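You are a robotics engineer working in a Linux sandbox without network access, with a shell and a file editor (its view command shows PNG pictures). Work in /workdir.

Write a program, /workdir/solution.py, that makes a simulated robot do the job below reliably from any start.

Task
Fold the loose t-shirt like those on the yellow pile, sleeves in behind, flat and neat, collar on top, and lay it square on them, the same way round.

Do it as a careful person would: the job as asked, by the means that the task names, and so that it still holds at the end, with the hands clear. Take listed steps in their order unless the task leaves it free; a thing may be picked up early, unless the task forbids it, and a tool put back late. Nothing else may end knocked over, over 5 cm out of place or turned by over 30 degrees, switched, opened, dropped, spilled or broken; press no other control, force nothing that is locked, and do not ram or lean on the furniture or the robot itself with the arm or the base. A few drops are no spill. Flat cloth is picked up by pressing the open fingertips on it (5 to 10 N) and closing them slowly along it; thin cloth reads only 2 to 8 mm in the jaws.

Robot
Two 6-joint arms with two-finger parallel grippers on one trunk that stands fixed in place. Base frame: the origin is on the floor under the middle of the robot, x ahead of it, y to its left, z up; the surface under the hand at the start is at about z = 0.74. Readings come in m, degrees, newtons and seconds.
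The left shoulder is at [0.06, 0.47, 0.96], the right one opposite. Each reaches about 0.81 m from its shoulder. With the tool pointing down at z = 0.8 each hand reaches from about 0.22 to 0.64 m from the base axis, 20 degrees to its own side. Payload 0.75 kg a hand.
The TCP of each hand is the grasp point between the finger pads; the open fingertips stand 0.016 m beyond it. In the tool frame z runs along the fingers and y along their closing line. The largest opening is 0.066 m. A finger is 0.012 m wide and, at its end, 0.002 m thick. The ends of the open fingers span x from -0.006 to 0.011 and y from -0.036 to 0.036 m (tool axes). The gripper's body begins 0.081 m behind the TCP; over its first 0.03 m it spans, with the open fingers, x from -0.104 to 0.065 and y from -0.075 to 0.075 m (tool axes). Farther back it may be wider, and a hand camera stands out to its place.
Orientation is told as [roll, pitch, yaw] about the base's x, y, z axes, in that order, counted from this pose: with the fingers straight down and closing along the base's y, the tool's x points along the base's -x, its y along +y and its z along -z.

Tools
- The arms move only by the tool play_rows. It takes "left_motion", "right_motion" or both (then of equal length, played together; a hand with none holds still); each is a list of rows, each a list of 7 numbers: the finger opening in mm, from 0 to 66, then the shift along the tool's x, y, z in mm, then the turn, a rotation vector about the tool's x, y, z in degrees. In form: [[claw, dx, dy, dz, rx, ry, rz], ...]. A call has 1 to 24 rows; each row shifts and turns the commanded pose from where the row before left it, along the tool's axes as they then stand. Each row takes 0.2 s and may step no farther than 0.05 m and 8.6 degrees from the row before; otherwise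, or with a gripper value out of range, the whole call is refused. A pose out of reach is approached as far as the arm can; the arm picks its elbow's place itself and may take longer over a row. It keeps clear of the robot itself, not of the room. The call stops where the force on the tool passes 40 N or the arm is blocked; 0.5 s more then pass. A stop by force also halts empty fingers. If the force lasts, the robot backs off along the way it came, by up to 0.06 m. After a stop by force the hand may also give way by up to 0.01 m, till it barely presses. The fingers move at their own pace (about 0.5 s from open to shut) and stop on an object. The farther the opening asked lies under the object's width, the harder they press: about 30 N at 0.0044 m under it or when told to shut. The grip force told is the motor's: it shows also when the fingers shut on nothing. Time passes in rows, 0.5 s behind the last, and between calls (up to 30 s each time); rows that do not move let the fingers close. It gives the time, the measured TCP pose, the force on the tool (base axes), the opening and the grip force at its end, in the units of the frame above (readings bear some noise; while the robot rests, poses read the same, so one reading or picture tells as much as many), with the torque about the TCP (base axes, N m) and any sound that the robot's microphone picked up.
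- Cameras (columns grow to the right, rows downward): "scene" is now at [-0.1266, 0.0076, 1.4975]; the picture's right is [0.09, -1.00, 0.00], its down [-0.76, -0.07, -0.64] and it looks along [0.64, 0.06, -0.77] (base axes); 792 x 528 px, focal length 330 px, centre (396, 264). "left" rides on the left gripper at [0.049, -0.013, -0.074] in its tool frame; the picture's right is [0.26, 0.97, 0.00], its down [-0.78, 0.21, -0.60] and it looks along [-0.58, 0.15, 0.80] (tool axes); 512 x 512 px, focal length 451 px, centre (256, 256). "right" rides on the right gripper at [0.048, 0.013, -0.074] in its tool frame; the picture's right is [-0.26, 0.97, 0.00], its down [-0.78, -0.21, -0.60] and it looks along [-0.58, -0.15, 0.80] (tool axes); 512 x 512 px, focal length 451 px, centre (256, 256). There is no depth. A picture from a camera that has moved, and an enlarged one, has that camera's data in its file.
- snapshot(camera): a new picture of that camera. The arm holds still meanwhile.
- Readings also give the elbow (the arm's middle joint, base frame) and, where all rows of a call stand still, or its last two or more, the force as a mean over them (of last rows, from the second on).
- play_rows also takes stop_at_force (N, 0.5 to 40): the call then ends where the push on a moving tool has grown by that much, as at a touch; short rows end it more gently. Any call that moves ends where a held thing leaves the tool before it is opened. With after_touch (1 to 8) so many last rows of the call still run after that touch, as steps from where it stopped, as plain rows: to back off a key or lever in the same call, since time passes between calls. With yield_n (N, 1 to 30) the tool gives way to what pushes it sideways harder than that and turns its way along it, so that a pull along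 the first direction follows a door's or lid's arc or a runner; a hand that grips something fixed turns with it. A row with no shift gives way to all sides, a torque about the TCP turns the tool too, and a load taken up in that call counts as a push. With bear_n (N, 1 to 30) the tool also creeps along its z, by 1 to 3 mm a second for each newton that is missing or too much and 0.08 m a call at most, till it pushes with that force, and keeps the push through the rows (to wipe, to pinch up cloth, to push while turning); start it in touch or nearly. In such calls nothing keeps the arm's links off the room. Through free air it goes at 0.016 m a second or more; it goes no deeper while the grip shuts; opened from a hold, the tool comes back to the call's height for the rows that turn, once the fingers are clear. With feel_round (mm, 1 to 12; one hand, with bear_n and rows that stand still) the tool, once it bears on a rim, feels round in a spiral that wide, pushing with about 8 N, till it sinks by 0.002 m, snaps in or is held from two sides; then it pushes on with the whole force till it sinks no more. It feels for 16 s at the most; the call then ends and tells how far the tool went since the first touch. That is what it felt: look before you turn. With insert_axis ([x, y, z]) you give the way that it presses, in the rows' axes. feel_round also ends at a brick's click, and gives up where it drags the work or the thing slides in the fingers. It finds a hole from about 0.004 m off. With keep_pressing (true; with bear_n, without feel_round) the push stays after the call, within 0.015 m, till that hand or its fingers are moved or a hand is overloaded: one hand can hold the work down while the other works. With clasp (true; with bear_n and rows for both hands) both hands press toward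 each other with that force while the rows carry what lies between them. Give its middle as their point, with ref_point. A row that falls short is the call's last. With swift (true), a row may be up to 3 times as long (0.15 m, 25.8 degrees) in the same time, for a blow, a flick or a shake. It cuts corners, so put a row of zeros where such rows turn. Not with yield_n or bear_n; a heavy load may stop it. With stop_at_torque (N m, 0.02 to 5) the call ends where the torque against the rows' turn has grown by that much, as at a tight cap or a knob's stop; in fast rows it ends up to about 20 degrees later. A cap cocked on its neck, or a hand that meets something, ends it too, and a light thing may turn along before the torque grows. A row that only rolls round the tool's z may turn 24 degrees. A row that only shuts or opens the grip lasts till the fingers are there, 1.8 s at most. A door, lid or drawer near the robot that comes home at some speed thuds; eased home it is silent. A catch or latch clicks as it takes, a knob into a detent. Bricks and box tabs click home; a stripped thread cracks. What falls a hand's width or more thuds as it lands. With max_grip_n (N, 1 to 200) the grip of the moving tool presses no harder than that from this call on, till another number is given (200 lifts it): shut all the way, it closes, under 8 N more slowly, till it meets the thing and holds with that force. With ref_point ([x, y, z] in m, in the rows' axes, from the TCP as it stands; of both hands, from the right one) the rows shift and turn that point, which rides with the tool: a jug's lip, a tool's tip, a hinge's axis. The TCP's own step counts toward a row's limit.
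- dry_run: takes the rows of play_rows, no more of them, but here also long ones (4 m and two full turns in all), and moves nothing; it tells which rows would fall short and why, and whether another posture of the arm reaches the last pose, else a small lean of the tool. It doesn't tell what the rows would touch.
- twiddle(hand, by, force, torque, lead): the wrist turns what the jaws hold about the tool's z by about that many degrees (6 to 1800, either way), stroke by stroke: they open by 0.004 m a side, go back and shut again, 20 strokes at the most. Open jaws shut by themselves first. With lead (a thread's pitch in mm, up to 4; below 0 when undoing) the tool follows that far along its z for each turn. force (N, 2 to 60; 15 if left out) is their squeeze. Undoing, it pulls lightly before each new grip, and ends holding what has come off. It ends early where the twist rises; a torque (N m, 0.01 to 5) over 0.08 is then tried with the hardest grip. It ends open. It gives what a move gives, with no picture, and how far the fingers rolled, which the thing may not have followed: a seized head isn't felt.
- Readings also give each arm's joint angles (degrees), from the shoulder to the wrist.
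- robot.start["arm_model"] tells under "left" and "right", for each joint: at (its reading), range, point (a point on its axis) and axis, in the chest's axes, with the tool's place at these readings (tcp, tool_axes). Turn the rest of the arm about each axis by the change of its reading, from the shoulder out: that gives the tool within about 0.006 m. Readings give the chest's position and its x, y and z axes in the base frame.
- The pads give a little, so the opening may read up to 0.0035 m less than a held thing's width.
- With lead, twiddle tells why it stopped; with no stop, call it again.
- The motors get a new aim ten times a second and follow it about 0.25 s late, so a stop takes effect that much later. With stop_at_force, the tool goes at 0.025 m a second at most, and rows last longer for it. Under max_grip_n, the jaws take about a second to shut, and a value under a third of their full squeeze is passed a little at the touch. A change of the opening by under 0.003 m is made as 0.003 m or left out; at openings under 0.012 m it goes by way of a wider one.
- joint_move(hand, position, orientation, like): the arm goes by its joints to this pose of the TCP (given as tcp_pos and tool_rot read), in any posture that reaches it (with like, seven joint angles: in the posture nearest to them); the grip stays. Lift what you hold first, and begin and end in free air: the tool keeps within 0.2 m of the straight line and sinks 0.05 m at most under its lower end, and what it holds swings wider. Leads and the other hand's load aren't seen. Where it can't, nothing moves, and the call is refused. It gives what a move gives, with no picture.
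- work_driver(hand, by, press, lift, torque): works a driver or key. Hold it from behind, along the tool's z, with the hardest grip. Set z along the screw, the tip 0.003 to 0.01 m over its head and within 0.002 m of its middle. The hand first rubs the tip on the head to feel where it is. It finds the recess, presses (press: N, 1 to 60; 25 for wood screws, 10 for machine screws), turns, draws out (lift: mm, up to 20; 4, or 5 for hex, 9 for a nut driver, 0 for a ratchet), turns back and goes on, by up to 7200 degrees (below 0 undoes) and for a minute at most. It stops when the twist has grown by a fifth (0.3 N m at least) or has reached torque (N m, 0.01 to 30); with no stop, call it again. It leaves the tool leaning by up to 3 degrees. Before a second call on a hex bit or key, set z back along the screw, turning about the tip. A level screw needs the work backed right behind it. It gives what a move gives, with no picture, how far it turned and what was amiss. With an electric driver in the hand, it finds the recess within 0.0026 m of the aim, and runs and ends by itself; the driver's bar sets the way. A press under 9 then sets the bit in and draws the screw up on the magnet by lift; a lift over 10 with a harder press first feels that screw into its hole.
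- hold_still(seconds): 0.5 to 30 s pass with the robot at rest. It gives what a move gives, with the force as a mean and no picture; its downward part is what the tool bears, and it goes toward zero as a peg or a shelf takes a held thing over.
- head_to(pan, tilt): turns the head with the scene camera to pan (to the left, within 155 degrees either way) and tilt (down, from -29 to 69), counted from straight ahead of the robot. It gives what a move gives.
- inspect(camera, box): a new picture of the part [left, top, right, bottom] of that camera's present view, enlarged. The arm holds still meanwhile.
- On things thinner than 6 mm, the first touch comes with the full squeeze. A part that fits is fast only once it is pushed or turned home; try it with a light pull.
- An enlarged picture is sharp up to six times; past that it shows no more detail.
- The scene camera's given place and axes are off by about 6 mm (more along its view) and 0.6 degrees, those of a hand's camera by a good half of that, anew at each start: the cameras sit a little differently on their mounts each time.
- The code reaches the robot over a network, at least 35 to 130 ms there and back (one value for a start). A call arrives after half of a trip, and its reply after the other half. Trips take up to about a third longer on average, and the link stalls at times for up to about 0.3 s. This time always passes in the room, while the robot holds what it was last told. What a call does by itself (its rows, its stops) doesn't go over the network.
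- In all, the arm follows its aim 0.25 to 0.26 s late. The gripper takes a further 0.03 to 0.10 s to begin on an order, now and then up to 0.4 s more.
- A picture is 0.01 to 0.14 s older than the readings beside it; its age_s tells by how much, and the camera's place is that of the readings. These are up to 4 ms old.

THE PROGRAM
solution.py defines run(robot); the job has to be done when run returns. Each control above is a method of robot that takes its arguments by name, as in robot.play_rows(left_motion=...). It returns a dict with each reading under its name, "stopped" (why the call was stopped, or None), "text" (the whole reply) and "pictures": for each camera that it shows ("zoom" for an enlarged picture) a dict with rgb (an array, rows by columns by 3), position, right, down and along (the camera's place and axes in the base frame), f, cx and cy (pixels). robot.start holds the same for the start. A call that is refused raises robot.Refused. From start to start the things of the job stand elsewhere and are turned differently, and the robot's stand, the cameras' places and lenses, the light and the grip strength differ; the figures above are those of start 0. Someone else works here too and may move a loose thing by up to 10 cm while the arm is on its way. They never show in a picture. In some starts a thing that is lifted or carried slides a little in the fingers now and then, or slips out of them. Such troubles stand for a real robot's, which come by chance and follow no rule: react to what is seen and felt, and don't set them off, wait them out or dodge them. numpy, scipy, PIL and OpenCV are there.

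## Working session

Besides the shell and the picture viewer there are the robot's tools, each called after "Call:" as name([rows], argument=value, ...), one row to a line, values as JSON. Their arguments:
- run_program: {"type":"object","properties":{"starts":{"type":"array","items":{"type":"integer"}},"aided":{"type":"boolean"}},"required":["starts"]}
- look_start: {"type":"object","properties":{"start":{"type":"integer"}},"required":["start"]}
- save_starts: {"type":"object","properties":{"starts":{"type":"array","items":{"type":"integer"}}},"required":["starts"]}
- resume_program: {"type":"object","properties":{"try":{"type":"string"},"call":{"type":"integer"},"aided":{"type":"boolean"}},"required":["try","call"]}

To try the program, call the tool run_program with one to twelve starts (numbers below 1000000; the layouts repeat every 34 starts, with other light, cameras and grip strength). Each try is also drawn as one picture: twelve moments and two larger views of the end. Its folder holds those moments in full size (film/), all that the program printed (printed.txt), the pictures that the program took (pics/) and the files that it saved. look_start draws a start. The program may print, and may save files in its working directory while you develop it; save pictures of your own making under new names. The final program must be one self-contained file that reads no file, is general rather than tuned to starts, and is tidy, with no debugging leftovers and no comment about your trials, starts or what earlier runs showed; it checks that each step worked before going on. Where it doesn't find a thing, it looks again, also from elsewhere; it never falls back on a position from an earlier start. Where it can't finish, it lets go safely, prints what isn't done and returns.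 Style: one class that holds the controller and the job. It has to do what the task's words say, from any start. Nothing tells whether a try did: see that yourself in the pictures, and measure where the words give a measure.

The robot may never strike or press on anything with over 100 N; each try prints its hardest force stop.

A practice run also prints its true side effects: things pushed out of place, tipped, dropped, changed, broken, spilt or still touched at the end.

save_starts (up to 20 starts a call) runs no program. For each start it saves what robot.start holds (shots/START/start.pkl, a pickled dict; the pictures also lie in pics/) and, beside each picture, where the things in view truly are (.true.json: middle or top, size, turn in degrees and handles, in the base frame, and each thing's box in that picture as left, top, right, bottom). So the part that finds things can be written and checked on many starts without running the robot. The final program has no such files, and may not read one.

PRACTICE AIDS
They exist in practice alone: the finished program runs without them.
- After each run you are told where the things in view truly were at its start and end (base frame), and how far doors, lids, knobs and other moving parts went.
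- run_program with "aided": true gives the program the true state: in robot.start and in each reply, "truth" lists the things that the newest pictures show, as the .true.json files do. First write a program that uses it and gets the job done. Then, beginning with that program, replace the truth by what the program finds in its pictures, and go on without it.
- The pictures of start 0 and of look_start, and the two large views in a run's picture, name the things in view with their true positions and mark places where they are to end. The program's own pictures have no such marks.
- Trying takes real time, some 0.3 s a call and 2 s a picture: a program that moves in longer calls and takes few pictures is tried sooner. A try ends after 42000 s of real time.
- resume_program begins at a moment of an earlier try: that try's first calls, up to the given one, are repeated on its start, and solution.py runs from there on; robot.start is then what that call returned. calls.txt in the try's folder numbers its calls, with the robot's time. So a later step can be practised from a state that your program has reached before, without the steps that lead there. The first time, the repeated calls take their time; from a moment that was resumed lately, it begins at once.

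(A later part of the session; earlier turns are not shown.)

```bash
cd /workdir; cat solution.py
```

```text
"""Fold the loose t-shirt and lay it on the pile of folded ones."""
from dataclasses import dataclass
from itertools import permutations, product

import cv2
import numpy as np
from scipy.optimize import least_squares
from scipy.spatial import cKDTree
from scipy.spatial.transform import Rotation

HANDS = ("left", "right")
SIDE = {"left": 1, "right": -1}
SHOULDER = {"left": np.array([0.06, 0.47, 0.96]), "right": np.array([0.06, -0.47, 0.96])}
UP = np.array([0.0, 0.0, 1.0])
DOWNWARD = np.diag([-1.0, 1.0, -1.0])   # tool axes with the fingers straight down
TIP = np.array([0.004, 0.0, 0.016])     # the fingertips' middle, in tool axes
TABLE = 0.741


class Unfinished(Exception):
    """The job cannot be finished."""


class Setback(Exception):
    """A step went wrong, but may be tried again."""


# Geometry. A frame is (x, y, yaw) on the table; in it, u runs along the yaw and v to its left.

def heading(deg):
    return np.array([np.cos(np.radians(deg)), np.sin(np.radians(deg)), 0.0])


def spin(deg):
    c, s, _ = heading(deg)
    return np.array([[c, -s], [s, c]])


def unit(v):
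    return v / np.linalg.norm(v)


def flat(p, height=0.0):
    return np.array([p[0], p[1], TABLE + height])


def place(frame, u, v, height=0.0):
    return flat(np.asarray(frame[:2]) + spin(frame[2]) @ [u, v], height)


def local(frame, points):
    return (np.asarray(points)[..., :2] - frame[:2]) @ spin(frame[2])


def curve(points, share):
    """A point of the Bezier curve with these control points."""
    while len(points) > 1:
        points = [a + share * (b - a) for a, b in zip(points, points[1:])]
    return points[0]


def veer(frame, length, swing):
    """The frame after it has gone sideways, to its left, along an arc."""
    chord = length * np.sinc(swing / 360) * heading(frame[2] + 90 + swing / 2)
    return frame + chord + swing * UP


def first_arc(frame, goal):
    """Length and swing of the first of up to three gentle arcs that take a frame sideways to the goal."""
    count = min(int(np.hypot(*(goal - frame)[:2]) / 0.125) + 1, 3)

    def misfit(x):
        end, cramped = frame, []
        for length, bend in x.reshape(-1, 2):
            end = veer(end, length, 560 * bend * length)
            cramped.append(2 * max(0.18 - place(end, -0.04, -0.225)[0], 0))     # the pushing hand, by the trunk
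        return np.r_[(end - goal) * [1, 1, 0.001], cramped, 0.002 * x[1::2], 0.1 * np.diff(x[::2])]

    length, bend = least_squares(misfit, [0.08, 0] * count, bounds=([0, -1] * count, [0.16, 1] * count)).x[:2]
    return length, 560 * bend * length


def turn(axis, deg):
    return Rotation.from_rotvec(unit(np.asarray(axis, float)) * np.radians(deg)).as_matrix()


def twist(a, b):
    """The rotation vector, in a's axes, that takes orientation a to b."""
    return Rotation.from_matrix(a.T @ b).as_rotvec()


def blend(a, b, share):
    return a @ Rotation.from_rotvec(twist(a, b) * share).as_matrix()


def tool(yaw, lean=0.0):
    """Fingers down, closing across the yaw and leaning so that they point along it."""
    return turn(UP, yaw) @ turn([0, 1, 0], -lean) @ DOWNWARD


def away(hand, point):
    return unit(flat(point) - flat(SHOULDER[hand]))


def give(hand, point):
    """How far a hand is sent beyond what it touches to press on it lightly; a stretched arm is softer."""
    return np.interp(np.linalg.norm(flat(point) - flat(SHOULDER[hand])), [0.38, 0.68], [0.007, 0.013])


def reaches(hand, tip, axes):
    wrist = tip - axes @ TIP - 0.2 * axes[:, 2] - SHOULDER[hand]
    out, up = np.hypot(*wrist[:2]), wrist[2]
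    if up > 0.156 * out:
        return np.hypot(out, up) < 0.595
    return out < 0.3 or np.hypot(out - 0.302, up - 0.047) < 0.293


def within_reach(hand, tip, axes):
    """The pose, leaned away from the shoulder as far as it takes to reach it, or else drawn in."""
    hinge = np.cross(tip - SHOULDER[hand], UP)
    while not reaches(hand, tip, axes) and -axes[2, 2] > np.cos(np.radians(57)):
        axes = turn(hinge, 1) @ axes
    tries = (tip - back * away(hand, tip) for back in np.arange(0, 0.15, 0.003))
    return next((t for t in tries if reaches(hand, t, axes)), tip), axes


def level(hand, tip, yaw, least=0):
    """A tool with both fingertips at one height that leans along its yaw as far as it takes to reach."""
    way = 1 if least else np.sign((tip - SHOULDER[hand]) @ heading(yaw))
    tries = [tool(yaw, way * deg) for deg in range(least, 48)]
    return next((t for t in tries if reaches(hand, tip + 0.014 * away(hand, tip), t)), tries[-1])


# Pictures

def project(pic, points):
    d = np.asarray(points, float) - pic["position"]
    uv = np.stack([d @ pic["right"], d @ pic["down"]], -1) / (d @ pic["along"])[..., None]
    return pic["f"] * uv + [pic["cx"], pic["cy"]]


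def ground(pic, uv, z):
    uv = (np.asarray(uv, float) - [pic["cx"], pic["cy"]]) / pic["f"]
    ray = pic["along"] + uv[..., :1] * pic["right"] + uv[..., 1:] * pic["down"]
    return pic["position"] + ray * (z - pic["position"][2]) / np.minimum(ray[..., 2:], -1e-3)


def colours(rgb):
    """Masks of yellow cloth and of the green table."""
    r, g, b = cv2.split(cv2.GaussianBlur(rgb.astype(np.float32), (0, 0), 1.0) + 1)
    yellow = (b < 0.52 * r) & (b < 0.68 * g) & (g > 0.55 * r) & (g < 0.97 * r)
    green = (g > 1.12 * r) & (g > 0.95 * b)
    lit = np.maximum(r, g)
    bright = np.percentile(lit[yellow | green], 70) if (yellow | green).any() else 255
    return yellow & (lit > 0.4 * bright), green & (lit > 0.25 * bright)


def border(pic, z):
    """Points where cloth meets bare table, on the plane at height z."""
    k = np.ones((3, 3), np.uint8)
    yellow, green = (cv2.morphologyEx(m.astype(np.uint8), cv2.MORPH_OPEN, k, iterations=2)
                     for m in colours(pic["rgb"]))
    v, u = np.nonzero((yellow - cv2.erode(yellow, k)) & cv2.dilate(green, k, iterations=6))
    points = ground(pic, np.stack([u, v], -1), z)[:, :2]
    return points[np.unique(np.round(points / 0.002), axis=0, return_index=True)[1]]


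def outlines(pic, without=None, cell=0.002):
    """The silhouettes of the yellow things on the table, the largest first; a known one can be left out."""
    origin = np.array([0.14, -0.5])
    x, y = np.meshgrid(np.arange(origin[0], 0.9, cell), np.arange(origin[1], 0.8, cell))
    uv = project(pic, np.stack([x, y, np.full_like(x, TABLE)], -1)).astype(np.float32)
    mask = cv2.remap(colours(pic["rgb"])[0].astype(np.float32), uv[..., 0], uv[..., 1], cv2.INTER_LINEAR)
    mask = cv2.morphologyEx((mask > 0.5).astype(np.uint8), cv2.MORPH_CLOSE, np.ones((3, 3), np.uint8))
    if without is not None:
        for thickness in (cv2.FILLED, 5):
            cv2.drawContours(mask, [np.round((without - origin) / cell).astype(np.int32)], 0, 0, thickness)
    found = [c[:, 0] * cell + origin for c in cv2.findContours(mask, cv2.RETR_EXTERNAL, cv2.CHAIN_APPROX_NONE)[0]]
    return sorted((c for c in found if area(c) > 0.015), key=area, reverse=True)


def find_print(pic, centre, z, cell=0.002):
    """The middle of the print on a shirt's front near this place, or None."""
    steps = np.arange(-0.09, 0.09, cell)
    x, y = np.meshgrid(centre[0] + steps, centre[1] + steps)
    uv = project(pic, np.stack([x, y, np.full_like(x, z)], -1)).astype(np.float32)
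    rgb = cv2.remap(pic["rgb"], uv[..., 0], uv[..., 1], cv2.INTER_LINEAR)
    yellow, green = colours(rgb)
    if yellow.mean() < 0.3:
        return None
    ink = ~yellow & ~green & (rgb.max(2) > 0.75 * np.median(rgb.max(2)[yellow]))
    ink = cv2.morphologyEx(ink.astype(np.uint8), cv2.MORPH_OPEN, np.ones((3, 3), np.uint8))
    _, _, stats, middles = cv2.connectedComponentsWithStats(ink)
    sizes = stats[1:, cv2.CC_STAT_AREA] * cell ** 2
    if not len(sizes) or not 0.0005 < sizes.max() < 0.006:
        return None
    return centre[:2] + steps[0] + middles[1 + sizes.argmax()] * cell


def find_fold(pic, frame, mark, z):
    """The line u(v) of the shirt's edge below its print: where it meets a shadow or the table. Or None."""
    u, v = np.meshgrid(mark[0] - np.arange(0.04, 0.125, 0.001), mark[1] + np.r_[-60:-22:2, 22:60:2] / 1000)
    points = np.stack([u, v], -1) @ spin(frame[2]).T + frame[:2]
    uv = project(pic, np.dstack([points, np.full_like(u, z)])).astype(np.float32)
    red = cv2.remap(cv2.GaussianBlur(pic["rgb"][..., 0].astype(np.float32), (0, 0), 1.0), uv[..., 0], uv[..., 1],
                    cv2.INTER_LINEAR)
    drop = red[:, 4:] / np.maximum(red[:, :-4], 1)
    edges = (drop < 0.84) & (red[:, 4:] < 0.7 * np.median(red[:, :15], axis=1, keepdims=True))
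    u, v = u[0, 2 + edges.argmax(1)][edges.any(1)], v[edges.any(1), 0]
    if len(u) < 20:
        return None
    line = fit_line(v, u)
    return line if (np.abs(np.polyval(line, v) - u) < 0.005).sum() >= 20 else None


def area(outline):
    return cv2.contourArea(outline.astype(np.float32))


def centroid(outline):
    m = cv2.moments(outline.astype(np.float32) * 1000)
    return np.array([m["m10"], m["m01"]]) / m["m00"] / 1000


def distances(points, others):
    return cKDTree(others).query(points)[0]


def measure_shirt(outline):
    """The frame (hem's middle, toward the collar) and the measures of a shirt that lies open."""
    middle = centroid(outline)
    tree = cKDTree(outline - middle)

    def lopsided(yaw):
        mirrored = ((outline[::3] - middle) @ spin(yaw) * [1, -1]) @ spin(yaw).T
        return np.minimum(tree.query(mirrored)[0], 0.03).mean()

    yaw = min(np.arange(0, 180, 2.0), key=lopsided)
    yaw = min(np.arange(yaw - 2, yaw + 2, 0.25), key=lopsided)
    uv = (outline - middle) @ spin(yaw)
    if uv[np.argmax(np.abs(uv[:, 1])), 0] < 0:
        yaw, uv = yaw - 180, -uv
    hem = np.median(uv[(uv[:, 0] < 0) & (np.abs(uv[:, 1]) < 0.1), 0])
    uv = uv - [hem, 0]
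    length = uv[:, 0].max()
    half = np.median(np.abs(uv[np.abs(uv[:, 0] / length - 0.28) < 0.18, 1]))
    cuff = np.mean([uv[np.argmax(s * uv[:, 1] + 0.25 * uv[:, 0])] * [1, s] for s in (1, -1)], 0)
    frame = np.r_[middle + spin(yaw) @ [hem, 0], yaw]
    return frame, dict(outline=uv, length=length, half=half, cuff=cuff, lopsided=lopsided(yaw))


def register(model, points, about, span, swing=6.0, tol=0.004):
    """The shift and the turn about a point that lay the model on the points, and the gaps that are left."""
    tree, seen = cKDTree(model - about), points - about

    def gaps(x):
        return tree.query((seen - x[:2]) @ spin(x[2]))[0]

    def cost(x):
        return np.minimum(gaps(x), 2 * tol).mean()

    grid = np.arange(-span, span + 1e-6, 0.004)
    starts = (np.array([x, y, a]) for x in grid for y in grid for a in np.arange(-swing, swing + 0.1, 6.0))
    best = min(starts, key=lambda x: cost(x) + 0.01 * np.hypot(*x[:2]))
    steps = np.array([[3, 0, 0], [0, 3, 0], [0, 0, 3000], [2, 2, 0], [2, -2, 0]]) / 1000
    for scale in (1, 0.5, 0.25, 0.12):
        for _ in range(10):
            better = min([best, *(best + scale * steps), *(best - scale * steps)], key=cost)
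            if better is best:
                break
            best = better
    return best[:2], best[2], gaps(best)


def fit_line(a, b):
    if len(a) < 5 or np.ptp(a) == 0:
        raise Setback("the shirt has no straight edge where it should")
    line = np.array([0.0, np.median(b)])
    for tol in (0.03, 0.015, 0.008, 0.004):
        line = np.polyfit(a, b, 1, w=1 / (1 + ((b - np.polyval(line, a)) / tol) ** 2))
    return line


def fit_corners(outline, yaw):
    """Corners (back left, back right, front right, front left) and yaw of a four-sided outline."""
    middle = centroid(outline)
    for _ in range(2):
        uv = (outline - middle) @ spin(yaw)
        low, high = np.percentile(uv, [4, 96], axis=0)
        n = (2 * uv - low - high) / (high - low)
        sides = [fit_line(*uv[(s * n[:, 1] > 0.3) & (np.abs(n[:, 0]) < 0.78)].T) for s in (1, -1)]
        ends = [fit_line(*uv[(s * n[:, 0] > 0.3) & (np.abs(n[:, 1]) < 0.7)].T[::-1]) for s in (-1, 1)]
        corners = []
        for side, end in ((sides[0], ends[0]), (sides[1], ends[0]), (sides[1], ends[1]), (sides[0], ends[1])):
            u = (end[0] * side[1] + end[1]) / (1 - end[0] * side[0])
            corners.append(middle + spin(yaw) @ [u, np.polyval(side, u)])
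        yaw += np.degrees(np.arctan((sides[0][0] + sides[1][0]) / 2))
    return np.array(corners), yaw


def box_gaps(eye, outline, frame, size):
    """How far the outline's points lie outside the silhouette of a box on the table."""
    length, width, height = size
    foot = np.array([place(frame, u * length, v * width)[:2] for u in (-0.5, 0.5) for v in (-0.5, 0.5)])
    top = eye[:2] + (foot - eye[:2]) * (eye[2] - TABLE) / (eye[2] - TABLE - height)
    points = np.vstack([foot, top])
    hull = points[cv2.convexHull(points.astype(np.float32), returnPoints=False)[:, 0]]
    edges = np.roll(hull, -1, 0) - hull
    normals = edges[:, ::-1] * [1, -1] / np.linalg.norm(edges, axis=1)[:, None]
    return (outline @ normals.T - (hull * normals).sum(1)).max(1)


def fit_box(eye, outline, size=None, about=0.0):
    """The frame, with a yaw about this one, and the size of the box whose silhouette is the outline."""
    middle = centroid(outline)
    guess = np.array([0.19, 0.17, 0.063] if size is None else size)
    trust = 2.0 if size is None else 30.0
    normals = (np.roll(outline, -5, 0) - np.roll(outline, 5, 0))[:, ::-1] * [1, -1]
    normals *= np.sign(((outline - middle) * normals).sum(1, keepdims=True))
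    foot = normals @ unit(eye[:2] - middle) > 0.2 * np.linalg.norm(normals, axis=1)
    weights = np.where(foot, 1.0, 0.3)

    def misfit(x):
        return np.r_[(weights * box_gaps(eye, outline, x[:3] * [1, 1, 300], x[3:]))[::2], (x[3:] - guess) * trust]

    fits = [least_squares(misfit, np.r_[middle, yaw / 300, guess], loss="soft_l1", f_scale=0.003)
            for yaw in (-60, -20, 20, 60)]
    best = min(fits, key=lambda fit: fit.cost)
    (x, y, yaw), size = best.x[:3] * [1, 1, 300], best.x[3:]
    if size[0] < size[1]:
        yaw, size = yaw + 90, size[[1, 0, 2]]
    return np.array([x, y, (yaw - about + 45) % 90 - 45 + about]), size


def mount_error(pic, tip, axes, gap):
    """How far right and down a hand camera sits off its stated place, by where the fingertips show."""
    r, g, b = cv2.split(cv2.GaussianBlur(pic["rgb"].astype(np.float32), (0, 0), 1.2))
    tint = np.maximum(r, g) - np.minimum(r, b)
    corners = np.array([tip + axes @ [0.007, s * gap / 2, 0.0] for s in (-1, 1)])
    offsets = []
    for uv, way in zip(project(pic, corners), ([0.6, -0.8], [-0.6, -0.8])):
        left, top = np.maximum(uv.astype(int) - 45, 0)
        patch = tint[top:top + 90, left:left + 90]
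        if not patch.size:
            return None
        low, middle, high = np.percentile(patch, [2, 45, 80])
        finger = (patch < low + 0.4 * (high - low)).astype(np.uint8)
        finger = np.argwhere(cv2.morphologyEx(finger, cv2.MORPH_OPEN, np.ones((3, 3), np.uint8)))[:, ::-1]
        if len(finger) < 50 or middle < low + 0.6 * (high - low):
< truncated lines 350-786 >
...tation[hand] = start + along * inward + up * UP, blend(self.goal[hand][1], axes, share), 0
        self.carry(stations, commit=5)
        for _ in range(5):
            excess = self.excess_width(frame, side)
            if excess is None or excess.max() < 0.003:
                break
            pulls = dict(zip(HANDS, np.clip(1.8 * excess, 0, 0.025)))
            self.move([{hand: (tip + pulls[hand] * inward, axes, 0)
                        for hand, (tip, axes, _) in self.goal.items()}], 0.01)
        self.release(0.008, [yaw - 90 * side] * 2)
        self.look()
        widest = (side * local(frame, self.outline)[:, 1]).max()
        if widest > self.shirt["half"] + 0.02:
            raise Setback("a side of the shirt does not stay folded")

    def fold_first_side(self):
        frame = self.bring(self.find_open, (0.526, -0.19, 90), (0.016, 0.035, 6),
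                           {"left": (0.33, 0.09, -92), "right": (0.11, -0.09, -2)},
                           route=[(0.48, -0.03, 40), (0.57, 0.10, 118)])
        self.fold_side(frame, 1)

    def fold_second_side(self):
        frame = self.bring(lambda: self.find_open(1), (0.337, -0.18, 90), (0.018, 0.035, 6),
                           {"left": (0.395, 0.01, -150), "right": (0.07, 0.0, -30)}, 0.008)
        self.fold_side(frame, -1)

    def fold_in_half(self):
        """Turn the shirt so that its hem is near, and lay its lower half over the sleeves."""
        frame = self.bring(self.find_strip, (0.495, 0.0, 0), (0.015, 0.03, 7),
                           {"left": (0.08, 0.0, -45), "right": (-0.152, 0.0, 90)}, 0.015, [(0.44, 0.0, 40)])
        bites = {hand: Bite(self.end_point(frame, 0.062 * s), frame[2] + 180, frame[2] - 90 * s, lean=37,
                            depth=0.027, width=0.036, top=0.006, dip=0.5) for hand, s in SIDE.items()}
        first = np.mean([local(frame, bite.middle)[0] for bite in bites.values()])
        collar = local(frame, self.outline)[:, 0].max()
        self.pinch(bites)
        axes = {hand: self.goal[hand][1] for hand in HANDS}

        def station(u, height, aside=0.0, skew=0.0):
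            return {hand: (place(frame, u + skew * s, 0.068 * s + aside, height) + bites[hand].shift, axes[hand], 0)
                    for hand, s in SIDE.items()}

        def extent(height):
            """Where the cloth on the table begins and ends along its axis, and how far off it the shoulders lie."""
            u, v = local(frame, border(self.table_picture(), TABLE + height)).T
            ends = u[(np.abs(v) < 0.07) & (u > first) & (u < collar + 0.02)]
            if len(ends) < 30:
                return None
            sides = [v[(np.abs(s * v - 0.09) < 0.04) & (np.abs(ends.max() - u - 0.07) < 0.035)] for s in (1, -1)]
            aside = np.mean([np.median(side) for side in sides]) if min(map(len, sides)) > 5 else 0.0
            return *np.percentile(ends, [4, 99]), aside

        self.carry([station(first + 0.02 * share, 0.2 * share) for share in np.linspace(0.1, 1, 10)])
        seen = extent(0.004)
        collar, aside = (collar - 0.09, 0.0) if seen is None else seen[1:]
        last, skew = collar - 0.092, 0.005
        path = [(last - 0.19 * (1 - np.sin(a)), 0.04 + 0.135 * np.cos(a)) for a in np.radians(np.linspace(15, 90, 11))]
        path = [*np.linspace((first + 0.02, 0.2), path[0], 5)[1:-1], *path]
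        self.carry([station(*point, aside, skew) for point in path], 0.034, commit=5)
        for _ in range(3):
            seen = extent(0.012)
            excess = 0.0 if seen is None else collar - seen[0] - 0.53 * self.shirt["length"]
            if excess < 0.003:
                break
            last += min(1.8 * excess, 0.02)
            self.move([station(last, 0.04, aside, skew)], 0.01)
        self.release(0.022, [frame[2]] * 2, 32)
        self.find_packet()

    def turn_round(self):
        """Turn the folded shirt so that its fold is far, and take it to the right of the middle."""
        return self.bring(self.find_packet, (0.435, -0.125, 180), (0.015, 0.02, 7),
                          {"right": (-0.01, 0.0, -112)}, 0.025, [(0.42, -0.06, 0)])

    # Stacking

    def draw_pile(self, goal):
        """Press on the pile and draw it to the goal, keeping to the near side of the table."""
        start, end = (frame + self.offset["left"] for frame in (self.pile, goal))
        via = (start + end) / 2
        if abs(start[1] - end[1]) > 0.15:
            via[0] = min(via[0], min(start[0], end[0]) + 0.02)

        def station(share, height, press=0.0):
            at = curve([start, via, end], share)
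            return {"left": (flat(at, height - press * give("left", at)), tool(at[2] - via[2]), 62)}

        self.move([station(0, self.size[2] + up) for up in (0.076, 0.032, 0.023)])
        self.check_unmoved()
        self.home = self.pile if self.home is None else self.home
        top = self.feel(["left"])["left"]
        shares = np.linspace(0, 1, int(max(np.linalg.norm((end - start)[:2]) / 0.022, abs(end - start)[2] / 4)) + 3)
        self.move([station(share, top, 1.15) for share in (0, shares[1] / 3, *shares[1:], 1)]
                  + [station(1, top + height) for height in (0.03, 0.08)])

    def bring_pile(self, goal, slack):
        """Draw the pile until it stands within slack (x, y, yaw) of the goal."""
        for attempt in range(4):
            if (np.abs(self.pile - goal) < np.multiply(slack, 1 + attempt / 3)).all():
                return
            if attempt < 3:
                self.draw_pile(goal)
                self.look()
        raise Setback("the pile does not slide to its place")

    def take_packet(self, frame):
        """Pinch the corners of the open end, shoulders and hem together, and lift them a little."""
        self.trace(0.005)
        near, bites = local(frame, self.outline)[:, 0].min(), {}
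        for hand, s in SIDE.items():
            corner = self.corner(place(frame, near + 0.025, 0.09 * s), frame[2] + 125 * s)
            yaw = frame[2] - 112 * s
            bites[hand] = Bite(corner + 0.008 * heading(yaw), frame[2] + 180 - 22 * s, yaw, lean=37, depth=0.0555,
                               width=0.0655, top=0.016, dip=6, scoop=0.85, full=0.0042)
        self.pinch(bites)
        self.carry([{hand: (flat(tip, 0.11) + 0.02 * heading(frame[2]), axes, 0)
                     for hand, (tip, axes, _) in self.goal.items()}], 0.02)
        held = np.mean([self.pose(hand)[0] for hand in HANDS], 0)
        u, v = local(np.r_[held[:2], frame[2]], border(self.table_picture(), held[2])).T
        u = u[(np.abs(v) < 0.115) & (np.abs(u + 0.075) < 0.125)]
        if len(u) > 10 and np.percentile(u, 3) < -0.085:
            for hand in HANDS:
                self.misses[hand] += 1
            raise Setback("the fingers get the hem without the shoulders")

    def lay_miss(self):
        """How far the fold lies short of its place, left and right, and how far aside the held end is; or None."""
        pic, top = self.table_picture(), TABLE + self.size[2]
        mark = find_print(pic, self.pile, top + 0.03)
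        if mark is None:
            return None
        mark = local(self.pile, mark)
        fold = find_fold(pic, self.pile, mark, top + 0.012)
        if fold is None:
            short = np.full(2, self.PRINT[0] - mark[0])
        else:
            short = -self.size[0] / 2 - np.array([0.003, -0.001]) - np.polyval(fold, [0.065, -0.065])
        return short, mark[1] - self.PRINT[1] + 0.6 * (short[0] - short[1])

    def lay_down(self, half):
        """Drape the hanging shirt over the pile's near edge, and draw it on until the folds are flush."""
        frame = self.pile + np.mean(list(self.offset.values()), 0)
        lead, aside = np.array([0.008, 0.019]), 0.006
        path = ((-0.13, 0.155), (-0.08, 0.136), (-0.03, 0.115), (0.01, 0.085), (0.028, 0.055), (0.036, 0.03))

        def station(u, height):
            return {hand: (place(frame, u + ahead, aside + half * s, self.size[2] + height),
                           tool(frame[2] - 65 * s, 41), 0) for (hand, s), ahead in zip(SIDE.items(), lead)}

        self.carry([station(path[0][0], 0.21), station(*path[0])], 0.03)
        for attempt in range(3):
            self.carry([station(*point) for point in path], 0.018, commit=3)
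            short, off = self.lay_miss() or (np.full(2, 0.02), 0.0)
            if attempt == 2 or not self.holding() or (abs(off) < 0.006 + 0.003 * attempt and short.min() > -0.005):
                break
            self.carry([station(*point) for point in path[::-1]], 0.025)
            lead, aside = lead + np.clip(short - 0.015, -0.025, 0.02), aside - np.clip(off, -0.04, 0.04)
        for _ in range(4):
            lead = lead + np.clip(0.8 * short, 0, 0.025)
            lead = np.minimum(lead, lead.min() + 0.03)
            self.move([station(*path[-1])], 0.008)
            short, _ = self.lay_miss() or (np.zeros(2), 0.0)
            if short.max() < 0.005:
                break

    def lay_on_pile(self):
        """Take the folded shirt by its open end, and lay it, front up, on the pile beside it."""
        frame = self.turn_round() - [0, 0, 180]
        before = centroid(self.seen[0])
        self.bring_pile(np.array([0.40, frame[1] + 0.305, -12]), (0.015, 0.015, 7))
        if np.linalg.norm(centroid(self.seen[0]) - before) > 0.008:
            raise Setback("things keep being moved")
        self.take_packet(frame)
        left, right = (self.pose(hand)[0][:2] for hand in HANDS)
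        grip, half = np.r_[(left + right) / 2, frame[2]], np.linalg.norm(left - right) / 2
        self.carry([{hand: (place(grip, u, (half + more) * s, height), tool(frame[2] - yaw * s, 41), 0)
                     for hand, s in SIDE.items()}
                    for u, more, height, yaw in ((0.0, 0.001, 0.2, 105), (-0.02, 0.004, 0.27, 85))], 0.03)
        self.lay_down(half + 0.007)
        held, ways = self.goal, [self.pile[2] + 25 * s for s in SIDE.values()]
        self.move([{hand: (tip + 0.016 * share * heading(way), axes, 8 + 32 * share)    # the near fingers stay put
                    for (hand, (tip, axes, _)), way in zip(held.items(), ways)} for share in (0.25, 0.6, 1)])
        self.release(0.028, ways, 40)
        self.stacked, self.size = True, self.size + [0.0, 0.0, 0.025]
        self.smooth(held)

    def smooth(self, held):
        """Stroke each shoulder flat over the place where it was held, while the other hand holds the chest down."""
        def pose(hand, u, v, height):
            tip, axes, _ = held[hand]
            return place((*tip[:2], self.pile[2]), u, v * SIDE[hand], height), axes, 24

        self.move([{hand: pose(hand, -0.107, -0.025, self.size[2] + up) for hand in HANDS}
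                   for up in (0.06, 0.02, 0.008)])
        top = self.feel(HANDS)
        self.move([{hand: pose(hand, -0.107, -0.025, top[hand] + 0.06) for hand in HANDS}])
        for rise, (hand, other) in product((0.008, 0.005), permutations(HANDS)):
            press = -give(other, held[other][0])
            steps = ((0, 0.06, 0.06), (0, 0.035, 0.006), (0, 0.02, press), (0.08, rise, press), (1, rise, press),
                     (1.1, 0.03, press), (1.1, 0.06, 0.06))
            self.move([{hand: pose(hand, 0.097 * share - 0.037, 0.046 * share - 0.021, top[hand] + up),
                        other: pose(other, -0.107, -0.068, top[other] + hold)} for share, up, hold in steps], 0.02)

    def check_stack(self):
        self.look()
        mark = find_print(self.pic, self.pile, TABLE + self.size[2])
        gaps = box_gaps(self.pic["position"], self.seen[1], self.pile, self.size)
        if mark is None or np.linalg.norm(local(self.pile, mark) - self.PRINT) > 0.025 or gaps.max() > 0.032:
            raise Unfinished("it has not come to lie square there")

    def push_pile(self, hand, length, swing, error):
        """Push the pile along an arc with the fingertips, low on its right side. Returns where it should end."""
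        contact = np.clip(0.0056 * np.radians(swing) / length, -0.04, 0.04)

        def station(share, back, height):
            frame = veer(self.pile, share * length, share * swing)
            tip = place(frame, contact, -self.size[1] / 2 - 0.004 - error[0] - back, height) + self.offset[hand]
            return {hand: (tip, tool(frame[2] + 90 - error[1], 35), 62)}

        shares = np.linspace(0, 1, int(length / 0.016) + 3)
        while hand == "right" and len(shares) > 3 and not reaches(hand, *station(shares[-1], 0, 0.006)[hand][:2]):
            shares = shares[:-1]
        self.move([station(0, 0.033, 0.2), station(0, 0.033, 0.05)])
        self.check_unmoved()
        self.move([station(0, *pose) for pose in ((0.033, 0.028), (0.031, 0.016), (0.027, 0.01), (0.016, 0.007))]
                  + [station(share, 0, 0.006) for share in shares]
                  + [station(shares[-1], *pose) for pose in ((0, 0.006), (0.028, 0.02), (0.035, 0.2))])
        return veer(self.pile, shares[-1] * length, shares[-1] * swing)

    def put_pile_back(self):
        """With the shirt on it, the pile is pushed from the side, so that the shirt is not creased."""
        if self.home is None:
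            return
        self.look()
        errors = {hand: np.zeros(2) for hand in HANDS}      # by how much a push ends ahead, and turned
        for _ in range(6 * self.stacked):
            length, swing = first_arc(self.pile, self.home)
            if length < 0.01:
                break
            begin = place(self.pile, 0, -self.size[1] / 2 - 0.03), tool(self.pile[2] + 90, 35)
            hand = "right" if reaches("right", *begin) and not reaches("left", *begin) else "left"
            self.pile = planned = self.push_pile(hand, length, swing, errors[hand])
            self.look()
            errors[hand] += np.clip([local(planned, self.pile)[1], self.pile[2] - planned[2]], [-0.02, -8], [0.02, 8])
        self.bring_pile(self.home, (0.028, 0.028, 15) if self.stacked else (0.008, 0.008, 3))

    # The job

    def insist(self, step):
        """Do a step; after a setback, begin it anew with a fresh look."""
        self.misses = dict.fromkeys(HANDS, 0)
        for attempt in range(6):
            try:
                return step()
            except (Setback, self.robot.Refused) as setback:
                self.let_go()
                if attempt == 5:
                    raise Unfinished(setback)

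    def work(self):
        jobs = {"the shirt is not folded and on its pile":
                (self.fold_first_side, self.fold_second_side, self.fold_in_half, self.lay_on_pile,
                 self.check_stack),
                "the pile is not back in its place": (self.put_pile_back,)}
        for failure, steps in jobs.items():
            try:
                for step in steps:
                    self.insist(step)
            except Unfinished as reason:
                print(f"Not done: {failure}, as {reason}.")
        self.park()


def run(robot):
    ShirtFolder(robot).work()
```

```bash
cd /workdir; sed -n 345,790p solution.py
```

```text
            return None
        low, middle, high = np.percentile(patch, [2, 45, 80])
        finger = (patch < low + 0.4 * (high - low)).astype(np.uint8)
        finger = np.argwhere(cv2.morphologyEx(finger, cv2.MORPH_OPEN, np.ones((3, 3), np.uint8)))[:, ::-1]
        if len(finger) < 50 or middle < low + 0.6 * (high - low):
            return None
        offsets.append(finger[np.argmax(finger @ way)] + [left, top] - uv)
    if np.linalg.norm(offsets[0] - offsets[1]) > 20 or np.abs(offsets).max() > 43:
        return None
    return -np.mean(offsets, 0) * ((tip - pic["position"]) @ pic["along"]) / pic["f"]


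def find_tip(pic, tip, way):
    """How far ahead of this place, the way it leans, the head camera shows a fingertip; or None."""
    ahead, aside = np.meshgrid(np.arange(-0.045, 0.035, 0.001), np.arange(-0.024, 0.024, 0.001))
    uv = project(pic, tip + ahead[..., None] * way + aside[..., None] * np.cross(UP, way)).astype(np.float32)
    smooth = cv2.GaussianBlur(pic["rgb"].astype(np.float32), (0, 0), 0.8) + 4
    masks = colours(pic["rgb"][::4, ::4])
    if not all(mask.any() for mask in masks):
        return None
    cloth, table = (np.median(smooth[::4, ::4][mask], 0) for mask in masks)
    r, g, b = cv2.split(cv2.remap(smooth, uv[..., 0], uv[..., 1], cv2.INTER_LINEAR))
    grey = (g / r < (table[1] / table[0]) ** 0.6) & (r / b < (cloth[0] / cloth[2]) ** 0.4) & (r < 0.8 * cloth[0])
    labels = cv2.connectedComponents(cv2.morphologyEx(grey.astype(np.uint8), cv2.MORPH_OPEN, np.ones((5, 5))))[1]
    finger = np.isin(labels, np.setdiff1d(labels[:, 0], 0))
    return ahead[finger].max() if finger.any() and -0.028 < ahead[finger].max() < 0.022 else None


@dataclass
class Bite:
    """A pinch at the cloth's edge: one finger on the cloth, the other on the table beside it."""
    edge: np.ndarray        # the point of the outline that is taken
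    out: float              # heading from the cloth over that point
    yaw: float              # of the tool
    lean: int = 0           # of the tool, at the least
    depth: float = 0.030    # of the inner finger inside the edge
    width: float = 0.038    # of the opening
    top: float = 0.0        # height of the cloth's layers
    dip: float = 0.0        # of the outer finger, to get down beside them
    scoop: float = 0.0      # 0 if both fingers close, 1 if the inner one stays where it is
    full: float = 0.0       # the least opening with all layers in the jaws
    shift: np.ndarray = None

    @property
    def inner(self):
        return self.edge - self.depth * heading(self.out)

    @property
    def middle(self):
        return self.inner + self.width / 2 * heading(self.out)


class ShirtFolder:
    """Folds the shirt on the table and lays it on its pile.

    Only one hand reaches the pile where it stands, so it is drawn to the middle of the table to take the
    shirt, and then put back.
    """

    PARK = {"left": (np.array([0.28, 0.49, 1.045]), tool(-30), 38),
            "right": (np.array([0.30, -0.30, 1.035]), tool(30), 38)}
    VIEWS = ((15, 50), (0, 56), (30, 45))   # of the head: pan, tilt
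    HELD = 0.0008                           # the least opening with cloth in the jaws
    DIPS = (0, 2, -1.5, 4, 0, -3, 3, 6)     # added to a bite's dip after so many misses
    PRINT = np.array([-0.017, 0.001])       # where the print of a folded shirt lies, from its middle

    def __init__(self, robot):
        self.robot = robot
        self.reading = robot.start
        self.goal = {hand: (*self.pose(hand), 1000 * min(self.gap(hand), 0.066)) for hand in HANDS}
        self.trail = []                                         # the way the held cloth has come
        self.misses = dict.fromkeys(HANDS, 0)                   # empty pinches in the present step
        self.mounts = {hand: [] for hand in HANDS}              # errors of the hand cameras' places
        self.offset = {hand: np.zeros(3) for hand in HANDS}     # from the head camera's places to the hands'
        self.window = self.pic = None                           # the head camera's picture of the table
        self.seen = []                                          # silhouettes of the shirt and of the pile
        self.shirt = self.outline = self.yaw = None             # its measures when open, and how it lies now
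        self.pile = self.size = self.home = None
        self.stacked = False

    # Arms

    def pose(self, hand):
        """The place of the fingertips' middle and the tool's axes, as read."""
        axes = Rotation.from_euler("xyz", self.reading[f"{hand}_tool_rot"], degrees=True).as_matrix() @ DOWNWARD
        return self.reading[f"{hand}_tcp_pos"] + axes @ TIP, axes

    def gap(self, hand):
        return self.reading[f"{hand}_finger_gap"]

    def holding(self):
        return min(map(self.gap, HANDS)) >= self.HELD

    def move(self, stations, step=0.046):
        """Go through stations of {hand: (tip, axes, opening in mm)}; False if the robot stopped early."""
        path, last = [], self.goal
        for station in stations:
            station = {hand: (*within_reach(hand, tip, axes), gap) for hand, (tip, axes, gap) in station.items()}
            count = max(max(np.linalg.norm(tip - last[hand][0]) / step,
                            np.degrees(np.linalg.norm(twist(last[hand][1], axes))) / 8.5)
                        for hand, (tip, axes, _) in station.items())
            for share in np.linspace(0, 1, int(count) + 2)[1:]:
                path.append({hand: (last[hand][0] + share * (tip - last[hand][0]), blend(last[hand][1], axes, share),
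                                    last[hand][2] + share * (gap - last[hand][2]))
                             for hand, (tip, axes, gap) in station.items()})
            last = station
        return all(self.play(path[i:i + 24]) for i in range(0, len(path), 24))

    def play(self, path):
        motions, goal = {}, dict(self.goal)
        for hand in path[0]:
            rows = motions[f"{hand}_motion"] = []
            for tip, axes, gap in (row[hand] for row in path):
                old_tip, old_axes, _ = goal[hand]
                shift = old_axes.T @ (tip - axes @ TIP - old_tip) + TIP
                rows.append(np.r_[np.clip(gap, 0, 66), 1000 * shift, np.degrees(twist(old_axes, axes))].tolist())
                goal[hand] = tip, axes, gap
        self.reading, self.goal = self.robot.play_rows(**motions), goal
        stopped = self.reading["stopped"] or "now the measured" in self.reading["text"]
        if stopped:
            for hand in path[0]:
                self.goal[hand] = *self.pose(hand), self.goal[hand][2]
        return not stopped

    def feel(self, hands):
        """Lower the hands, which are on their way down, until they rest on something. Returns its heights."""
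        sinking = hands
        for _ in range(12):
            before = {hand: self.pose(hand)[0][2] for hand in sinking}
            free = self.move([{hand: (self.goal[hand][0] - 0.007 * UP, *self.goal[hand][1:]) for hand in sinking}])
            sinking = [hand for hand in sinking if free and before[hand] - self.pose(hand)[0][2] > 0.003]
            if not sinking:
                break
        return {hand: self.pose(hand)[0][2] - TABLE for hand in hands}

    def park(self):
        """Lift the hands straight up, and take them out of the view."""
        for _ in range(3):
            lifted = {hand: (np.r_[tip[:2], max(tip[2], min(tip[2] + 0.06, TABLE + 0.14))], axes, gap)
                      for hand, (tip, axes, gap) in self.goal.items()}
            self.move([lifted, self.PARK])
            if all(np.linalg.norm(self.pose(hand)[0] - self.PARK[hand][0]) < 0.02 for hand in HANDS):
                return
            self.goal = {hand: (*self.pose(hand), self.goal[hand][2]) for hand in HANDS}

    # Eyes

    def face(self, pan, tilt):
        self.robot.head_to(pan=pan, tilt=tilt)
        pic = self.robot.snapshot(camera="scene")["pictures"]["scene"]
        uv = project(pic, [flat((x, y)) for x in (0.2, 0.8) for y in (-0.34, 0.62)])
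        size = np.array(pic["rgb"].shape[1::-1]) - 1
        self.window = np.clip([uv.min(0), uv.max(0)], 0, size).astype(int).ravel().tolist()

    def table_picture(self):
        return self.robot.inspect(camera="scene", box=self.window)["pictures"]["zoom"]

    def hand_picture(self, hand):
        pic = dict(self.robot.snapshot(camera=hand)["pictures"][hand])
        error = mount_error(pic, *self.pose(hand), self.gap(hand)) if self.gap(hand) > 0.02 else None
        if error is not None:
            self.mounts[hand].append(error)
        if self.mounts[hand]:
            right, down = np.median(self.mounts[hand], 0)
            pic["position"] = pic["position"] + right * pic["right"] + down * pic["down"]
        return pic

    def tell_apart(self):
        """The silhouettes of the shirt and of the pile; one of them is still where it was."""
        found = outlines(self.pic)[:2]
        if self.stacked:
            return found[:1] * 2
        if len(found) == 1 and self.seen:
            still = max(self.seen, key=lambda old: (distances(old, found[0]) < 0.005).mean())
            found = [still, *outlines(self.pic, still)[:1]]
        if len(found) < 2:
            return []
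        return min(permutations(found), key=lambda pair: min(
            (np.linalg.norm(centroid(new) - centroid(old)) for new, old in zip(pair, self.seen)), default=0))

    def look(self, height=0.003):
        """Clear the view, and find the pile and the outline of the shirt, whose edge lies at this height."""
        self.park()
        for view in (None, *self.VIEWS) if self.window else self.VIEWS:
            if view:
                self.face(*view)
            self.pic = self.table_picture()
            seen = self.tell_apart()
            if seen:
                break
        else:
            raise Unfinished("the shirt and its pile are not both in sight")
        self.seen = seen
        self.trace(height)
        self.pile, size = fit_box(self.pic["position"], seen[1], self.size, 0.0 if self.pile is None else self.pile[2])
        if self.size is None:
            self.size = size

    def trace(self, height):
        eye = self.pic["position"]
        self.outline = eye[:2] + (self.seen[0] - eye[:2]) * (1 - height / (eye[2] - TABLE))

    def check_unmoved(self):
        """With the hands about to touch down, see that things still lie as in the last look."""
        pic = self.table_picture()
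        now = border(pic, TABLE)
        now = now[distances(now, np.vstack(self.seen)) < 0.11]
        if (distances(now, border(self.pic, TABLE)) > 0.01).sum() > 80:
            raise Setback("things keep being moved")
        return pic

    def find_open(self, folded=0):
        """The frame of the shirt (hem's middle, toward the collar) that lies open, or with one side folded."""
        self.look()
        if self.shirt is None:
            frame, self.shirt = measure_shirt(self.outline)
            return frame
        model = self.shirt["outline"].copy()
        if folded:
            model[:, 1] = folded * np.minimum(folded * model[:, 1], self.half_width(model[:, 0]))
        about = centroid(self.outline)
        origin = about - spin(self.yaw) @ centroid(model)
        points = origin + model[folded * model[:, 1] <= 0] @ spin(self.yaw).T
        shift, angle, gaps = register(self.outline, points[::4], about, 0.024, 30, 0.0075)
        if (gaps < 0.015).mean() < 0.35:
            raise Setback("the shirt does not lie flat")
        return np.r_[(origin - about - shift) @ spin(angle) + about, self.yaw - angle]

    def find_folded(self, height, lengths):
        """The frame of the middle of the folded shirt, whose length must lie within these limits."""
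        self.look(height)
        corners, yaw = fit_corners(self.outline, self.yaw)
        frame = np.r_[corners.mean(0), yaw]
        if not lengths[0] < np.ptp(local(frame, corners)[:, 0]) / self.shirt["length"] < lengths[1]:
            raise Setback("the shirt has not taken the shape that it should")
        return frame

    def find_strip(self):
        return self.find_folded(0.005, (0.75, 1.2))

    def find_packet(self):
        return self.find_folded(0.012, (0.35, 0.68))

    def corner(self, point, out):
        """The point of the outline near a place that stands out farthest along a heading."""
        near = self.outline[np.linalg.norm(self.outline - point[:2], axis=1) < 0.045]
        if not len(near):
            raise Setback("the shirt's edge is not where it should be")
        ahead = near @ heading(out)[:2]
        return flat(near[ahead > ahead.max() - 0.002].mean(0))

    def end_point(self, frame, v):
        """The point of the folded shirt's lower end that lies this far off its axis."""
        uv = local(frame, self.outline)
        u = uv[(np.abs(uv[:, 1] - v) < 0.007) & (uv[:, 0] < 0), 0]
        if not len(u):
            raise Setback("the folded shirt is too narrow")
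        return place(frame, np.median(u), v)

    def aim(self, hand, bite, above):
        """Set the bite by where the hand's own camera sees the cloth's edge.

        That camera is unsure along the way that it looks, so there the picture from above is asked.
        """
        points = border(self.hand_picture(hand), TABLE + 0.002 + bite.top / 4) - bite.shift[:2]
        points = points[np.linalg.norm(points - bite.edge[:2], axis=1) < 0.065]
        shift = np.zeros(3)
        if len(points) >= 25:
            seen, _, gaps = register(self.outline, points, bite.edge[:2], 0.028)
            shift[:2] = seen * ((gaps < 0.004).mean() > 0.6)
        if bite.lean:
            way, out, moved = heading(bite.yaw), heading(bite.out), bite.shift + shift
            ahead = find_tip(above, self.pose(hand)[0] + (self.gap(hand) / 2 - moved @ out) * out, way)
            shift += (0.005 if ahead is None else 0.002 - ahead) * way - (moved @ way) * way
        bite.shift = bite.shift + shift

    # Handling cloth

    def slide(self, frame, goal, spots, top, route):
        """Press on the cloth at spots {hand: (u, v, tool's yaw)} and take its frame to the goal.

        In a large turn, the route's points (x, y, yaw) bend the way that the spots' middle takes.
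        """
        centre = np.mean([spot[:2] for spot in spots.values()], 0)
        start, end = (np.r_[place(f, *centre)[:2], f[2]] for f in (frame, goal))
        points = [start, *np.array(route if abs(goal[2] - frame[2]) > 45 else ()), end]

        def station(share, height):
            now = curve(points, share)
            poses = {}
            for hand, (u, v, yaw) in spots.items():
                arm = np.array([u, v]) - centre
                arm *= 1 + 0.008 * min(1, 3 * share) / max(np.linalg.norm(arm), 0.01)   # keeps the cloth taut
                poses[hand] = place(now, *arm, height), tool(now[2] + yaw), 30 if len(spots) > 1 else 64
            return poses

        way = np.abs(np.diff(points, axis=0)).sum(0)
        shares = np.linspace(0, 1, int(max(np.hypot(*way[:2]) / 0.022, way[2] / 6, 3)) + 2)
        self.move([station(0, top + 0.06), station(0, top + 0.02)])
        for hand in spots:
            if not self.mounts[hand]:
                self.hand_picture(hand)
        self.check_unmoved()
        self.move([station(0, top + 0.004), station(0, -0.008)] + [station(share, -0.008) for share in shares]
                  + [station(1, height) for height in (-0.008, top + 0.02, top + 0.06)])
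        reached = min(shares, key=lambda share: sum(np.linalg.norm(twist(axes, self.goal[hand][1]))
                                                    for hand, (_, axes, _) in station(share, 0).items()))
        self.yaw = curve(points, reached)[2]

    def bring(self, find, goal, slack, spots, top=0.0, route=()):
        """Slide the cloth until it lies within slack (x, y, yaw) of the goal, as the hands reckon places."""
        for attempt in range(4):
            frame = find()
            self.yaw = frame[2]
            felt = frame + np.mean([self.offset[hand] for hand in spots], 0)
            if (np.abs(felt - goal) < np.multiply(slack, 1 + attempt / 6)).all():
                return frame
            if attempt < 3:
                self.slide(felt, np.array(goal), spots, top, route)
        raise Setback("the shirt does not slide to where the hands can work on it")

    def shut(self, bites, press):
        """Close the fingers slowly while they bear on the cloth; False if the robot stopped early."""
        rows = [{} for _ in range(int(max(1000 * self.gap(hand) - 9 for hand in bites) / 5) + 3)]
        for hand, bite in bites.items():
            (tip, axes, gap), at = self.goal[hand], self.pose(hand)[0]
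            tip = np.r_[tip[:2], at[2] - press * give(hand, at)]
            gaps = [*np.linspace(min(gap, max(1000 * self.gap(hand), 9)), 9, len(rows) - 1), 0]
            for row, gap, closed in zip(rows, gaps, gaps[0] - np.maximum(gaps, 9)):
                row[hand] = tip - bite.scoop * closed / 2000 * heading(bite.out), axes, gap
        return self.play(rows)

    def pinch(self, bites):
        """Take the cloth with both hands; a hand that shuts on too little tries once more."""
        def over(hands, height, press=0.0):
            poses = {}
            for hand in hands:
                bite = bites[hand]
                tip = bite.middle + bite.shift
                dip = 1.9 + 1.6 * away(hand, tip) @ heading(bite.out) + bite.dip
                dip += self.DIPS[self.misses[hand] % len(self.DIPS)]
                axes = turn(heading(bite.out + 90), dip) @ level(hand, tip, bite.yaw, bite.lean)
                if height:
                    tip = tip + (height + bite.top) * UP
                else:
                    touch = 0.007 * np.hypot(*axes[:2, 2])      # leaning fingers touch with their edge
                    tip = tip + (touch - press * give(hand, tip)) * UP - 0.005 * away(hand, tip)
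                poses[hand] = tip, axes, 1000 * bite.width
            return poses

        todo = list(bites)
        for hand in todo:
            bites[hand].shift = self.offset[hand]
        self.move([over(todo, 0.075), over(todo, 0.02)])
        above = self.check_unmoved()
        for hand in todo:
            self.aim(hand, bites[hand], above)
            self.offset[hand] = bites[hand].shift
        clear = 0.018 + max(bite.top for bite in bites.values()) * 0.75
        for press in (1, 1.2):
            self.move([over(todo, height) for height in (clear, 0.008, 0)] + [over(todo, 0, 0.85)] * 2)
            any(self.shut({hand: bites[hand] for hand in todo}, press) for _ in range(3))
            todo = [hand for hand in todo
                    if self.gap(hand) < max(self.HELD, bites[hand].full * (self.misses[hand] < 2))]
            if not todo:
                self.trail = [{hand: (self.pose(hand)[0] + 0.004 * UP, self.goal[hand][1], 0) for hand in bites}]
                return
            before = {hand: bites[hand].shift for hand in todo}
            for hand in todo:
                self.misses[hand] += 1
            self.move([over(todo, 0.012), over(todo, 0.04), over(todo, 0.02)])
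            above = self.table_picture()
            for hand in todo:
                self.aim(hand, bites[hand], above)
            if any(np.linalg.norm(bites[hand].shift - before[hand]) > 0.015 for hand in todo):
                break
        raise Setback("the fingers get no hold of the cloth")

    def carry(self, stations, step=0.046, commit=0):
        """Take held cloth along. If it slips out before the last commit stations, lay it back as it was."""
        while stations:
            count = len(stations)
            if not self.move(stations, step):
                count = 1 + np.argmin([np.linalg.norm(s["left"][0] - self.pose("left")[0]) for s in stations])
            self.trail, stations = self.trail + stations[:count], stations[count:]
            if not self.holding() and len(stations) >= commit:
                raise Setback("the cloth slips out of the fingers")

    def let_go(self):
        """Lay what the hands still hold back the way it has come."""
        if any(gap == 0 for _, _, gap in self.goal.values()):
            self.move(self.trail[::-1], 0.03)
            self.release()

    def release(self, wipe=0.0, ways=(0, 0), opening=26):
        """Open the hands and lift them; on the way they can wipe the pinched edge flat along these headings."""
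        self.trail = []
        steps = ((0, 0), (0, 0), (0.4, 0.004), (0.8, 0.016), (1, 0.04), (1, 0.08))
        self.move([{hand: (tip + share * wipe * heading(way) + up * UP, axes, max(gap, opening))
                    for (hand, (tip, axes, gap)), way in zip(self.goal.items(), ways)} for share, up in steps])

    # Folding

    def half_width(self, u):
        """Of the folded shirt; the lower half is a little narrower, so that it stays hidden."""
        return self.shirt["half"] * (0.53 + 0.025 * np.asarray(u) / self.shirt["length"])

    def excess_width(self, frame, side):
        """How far the held fold lies outside its place, at the sleeve and at the hem; None if it is hidden."""
        points = border(self.table_picture(), TABLE + 0.003)
        points = points[distances(points, self.outline) < 0.2]
        u, v = local(frame, points).T
        resting = points[(side * v < 0.03) & (u < 0.46)]
        if len(resting) < 40:
            return None
        shift, angle, _ = register(self.outline, resting[::2], place(frame, 0.2, 0)[:2], 0.012)
        u, v = local(np.r_[place(frame, 0.2, 0)[:2] + shift, frame[2] + angle], points).T + [[0.2], [0]]
        fold = (np.abs(side * v - 0.11) < 0.045) & (u > 0.02) & (u < 0.385)
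        if fold.sum() < 40 or np.ptp(u[fold]) < 0.08:
            return None
        at = np.array([0.36, 0.02])
        return side * np.polyval(fit_line(u[fold], v[fold]), at) - self.half_width(at)

    def fold_side(self, frame, side):
        """Fold one side over with its sleeve. The collar lies to the left."""
        yaw, inward = frame[2], heading(frame[2] - 90 * side)
        cuff, hem = place(frame, *(self.shirt["cuff"] * [1, side])), place(frame, 0, self.shirt["half"] * side)
        bites = {"left": Bite(self.corner(cuff, yaw + 76 * side), yaw + 76 * side, yaw - 180 - 14 * side),
                 "right": Bite(self.corner(hem, yaw + 135 * side), yaw + 135 * side, yaw + 45 * side)}
        if side < 0:    # the hand leans to reach the far cuff, and so meets it with the fingers' back edge
            bites["left"].edge += 0.006 * heading(bites["left"].yaw)
        ends = {"left": (turn(heading(yaw), 18 * side) @ tool(yaw - 180 + 14 * side), 0.035, 0.046),
                "right": (tool(yaw - 30 * side), 0.024, 0.010)}
        self.pinch(bites)
        stations = [{} for _ in range(14)]
        for hand, (axes, height, slack) in ends.items():
            u, v = local(frame, bites[hand].inner)
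            start, travel = flat(self.pose(hand)[0]), 2 * (abs(v) - self.half_width(u)) - slack
            for station, share in zip(stations, np.linspace(0, 1, len(stations) + 1)[1:]):
                along = travel * (share + (1 - np.cos(np.pi * share)) / 2) / 2
                up = 0.45 * travel * np.sin(np.pi * share) + 0.003 + share * (height - 0.003)
                station[hand] = start + along * inward + up * UP, blend(self.goal[hand][1], axes, share), 0
        self.carry(stations, commit=5)
        for _ in range(5):
            excess = self.excess_width(frame, side)
            if excess is None or excess.max() < 0.003:
```

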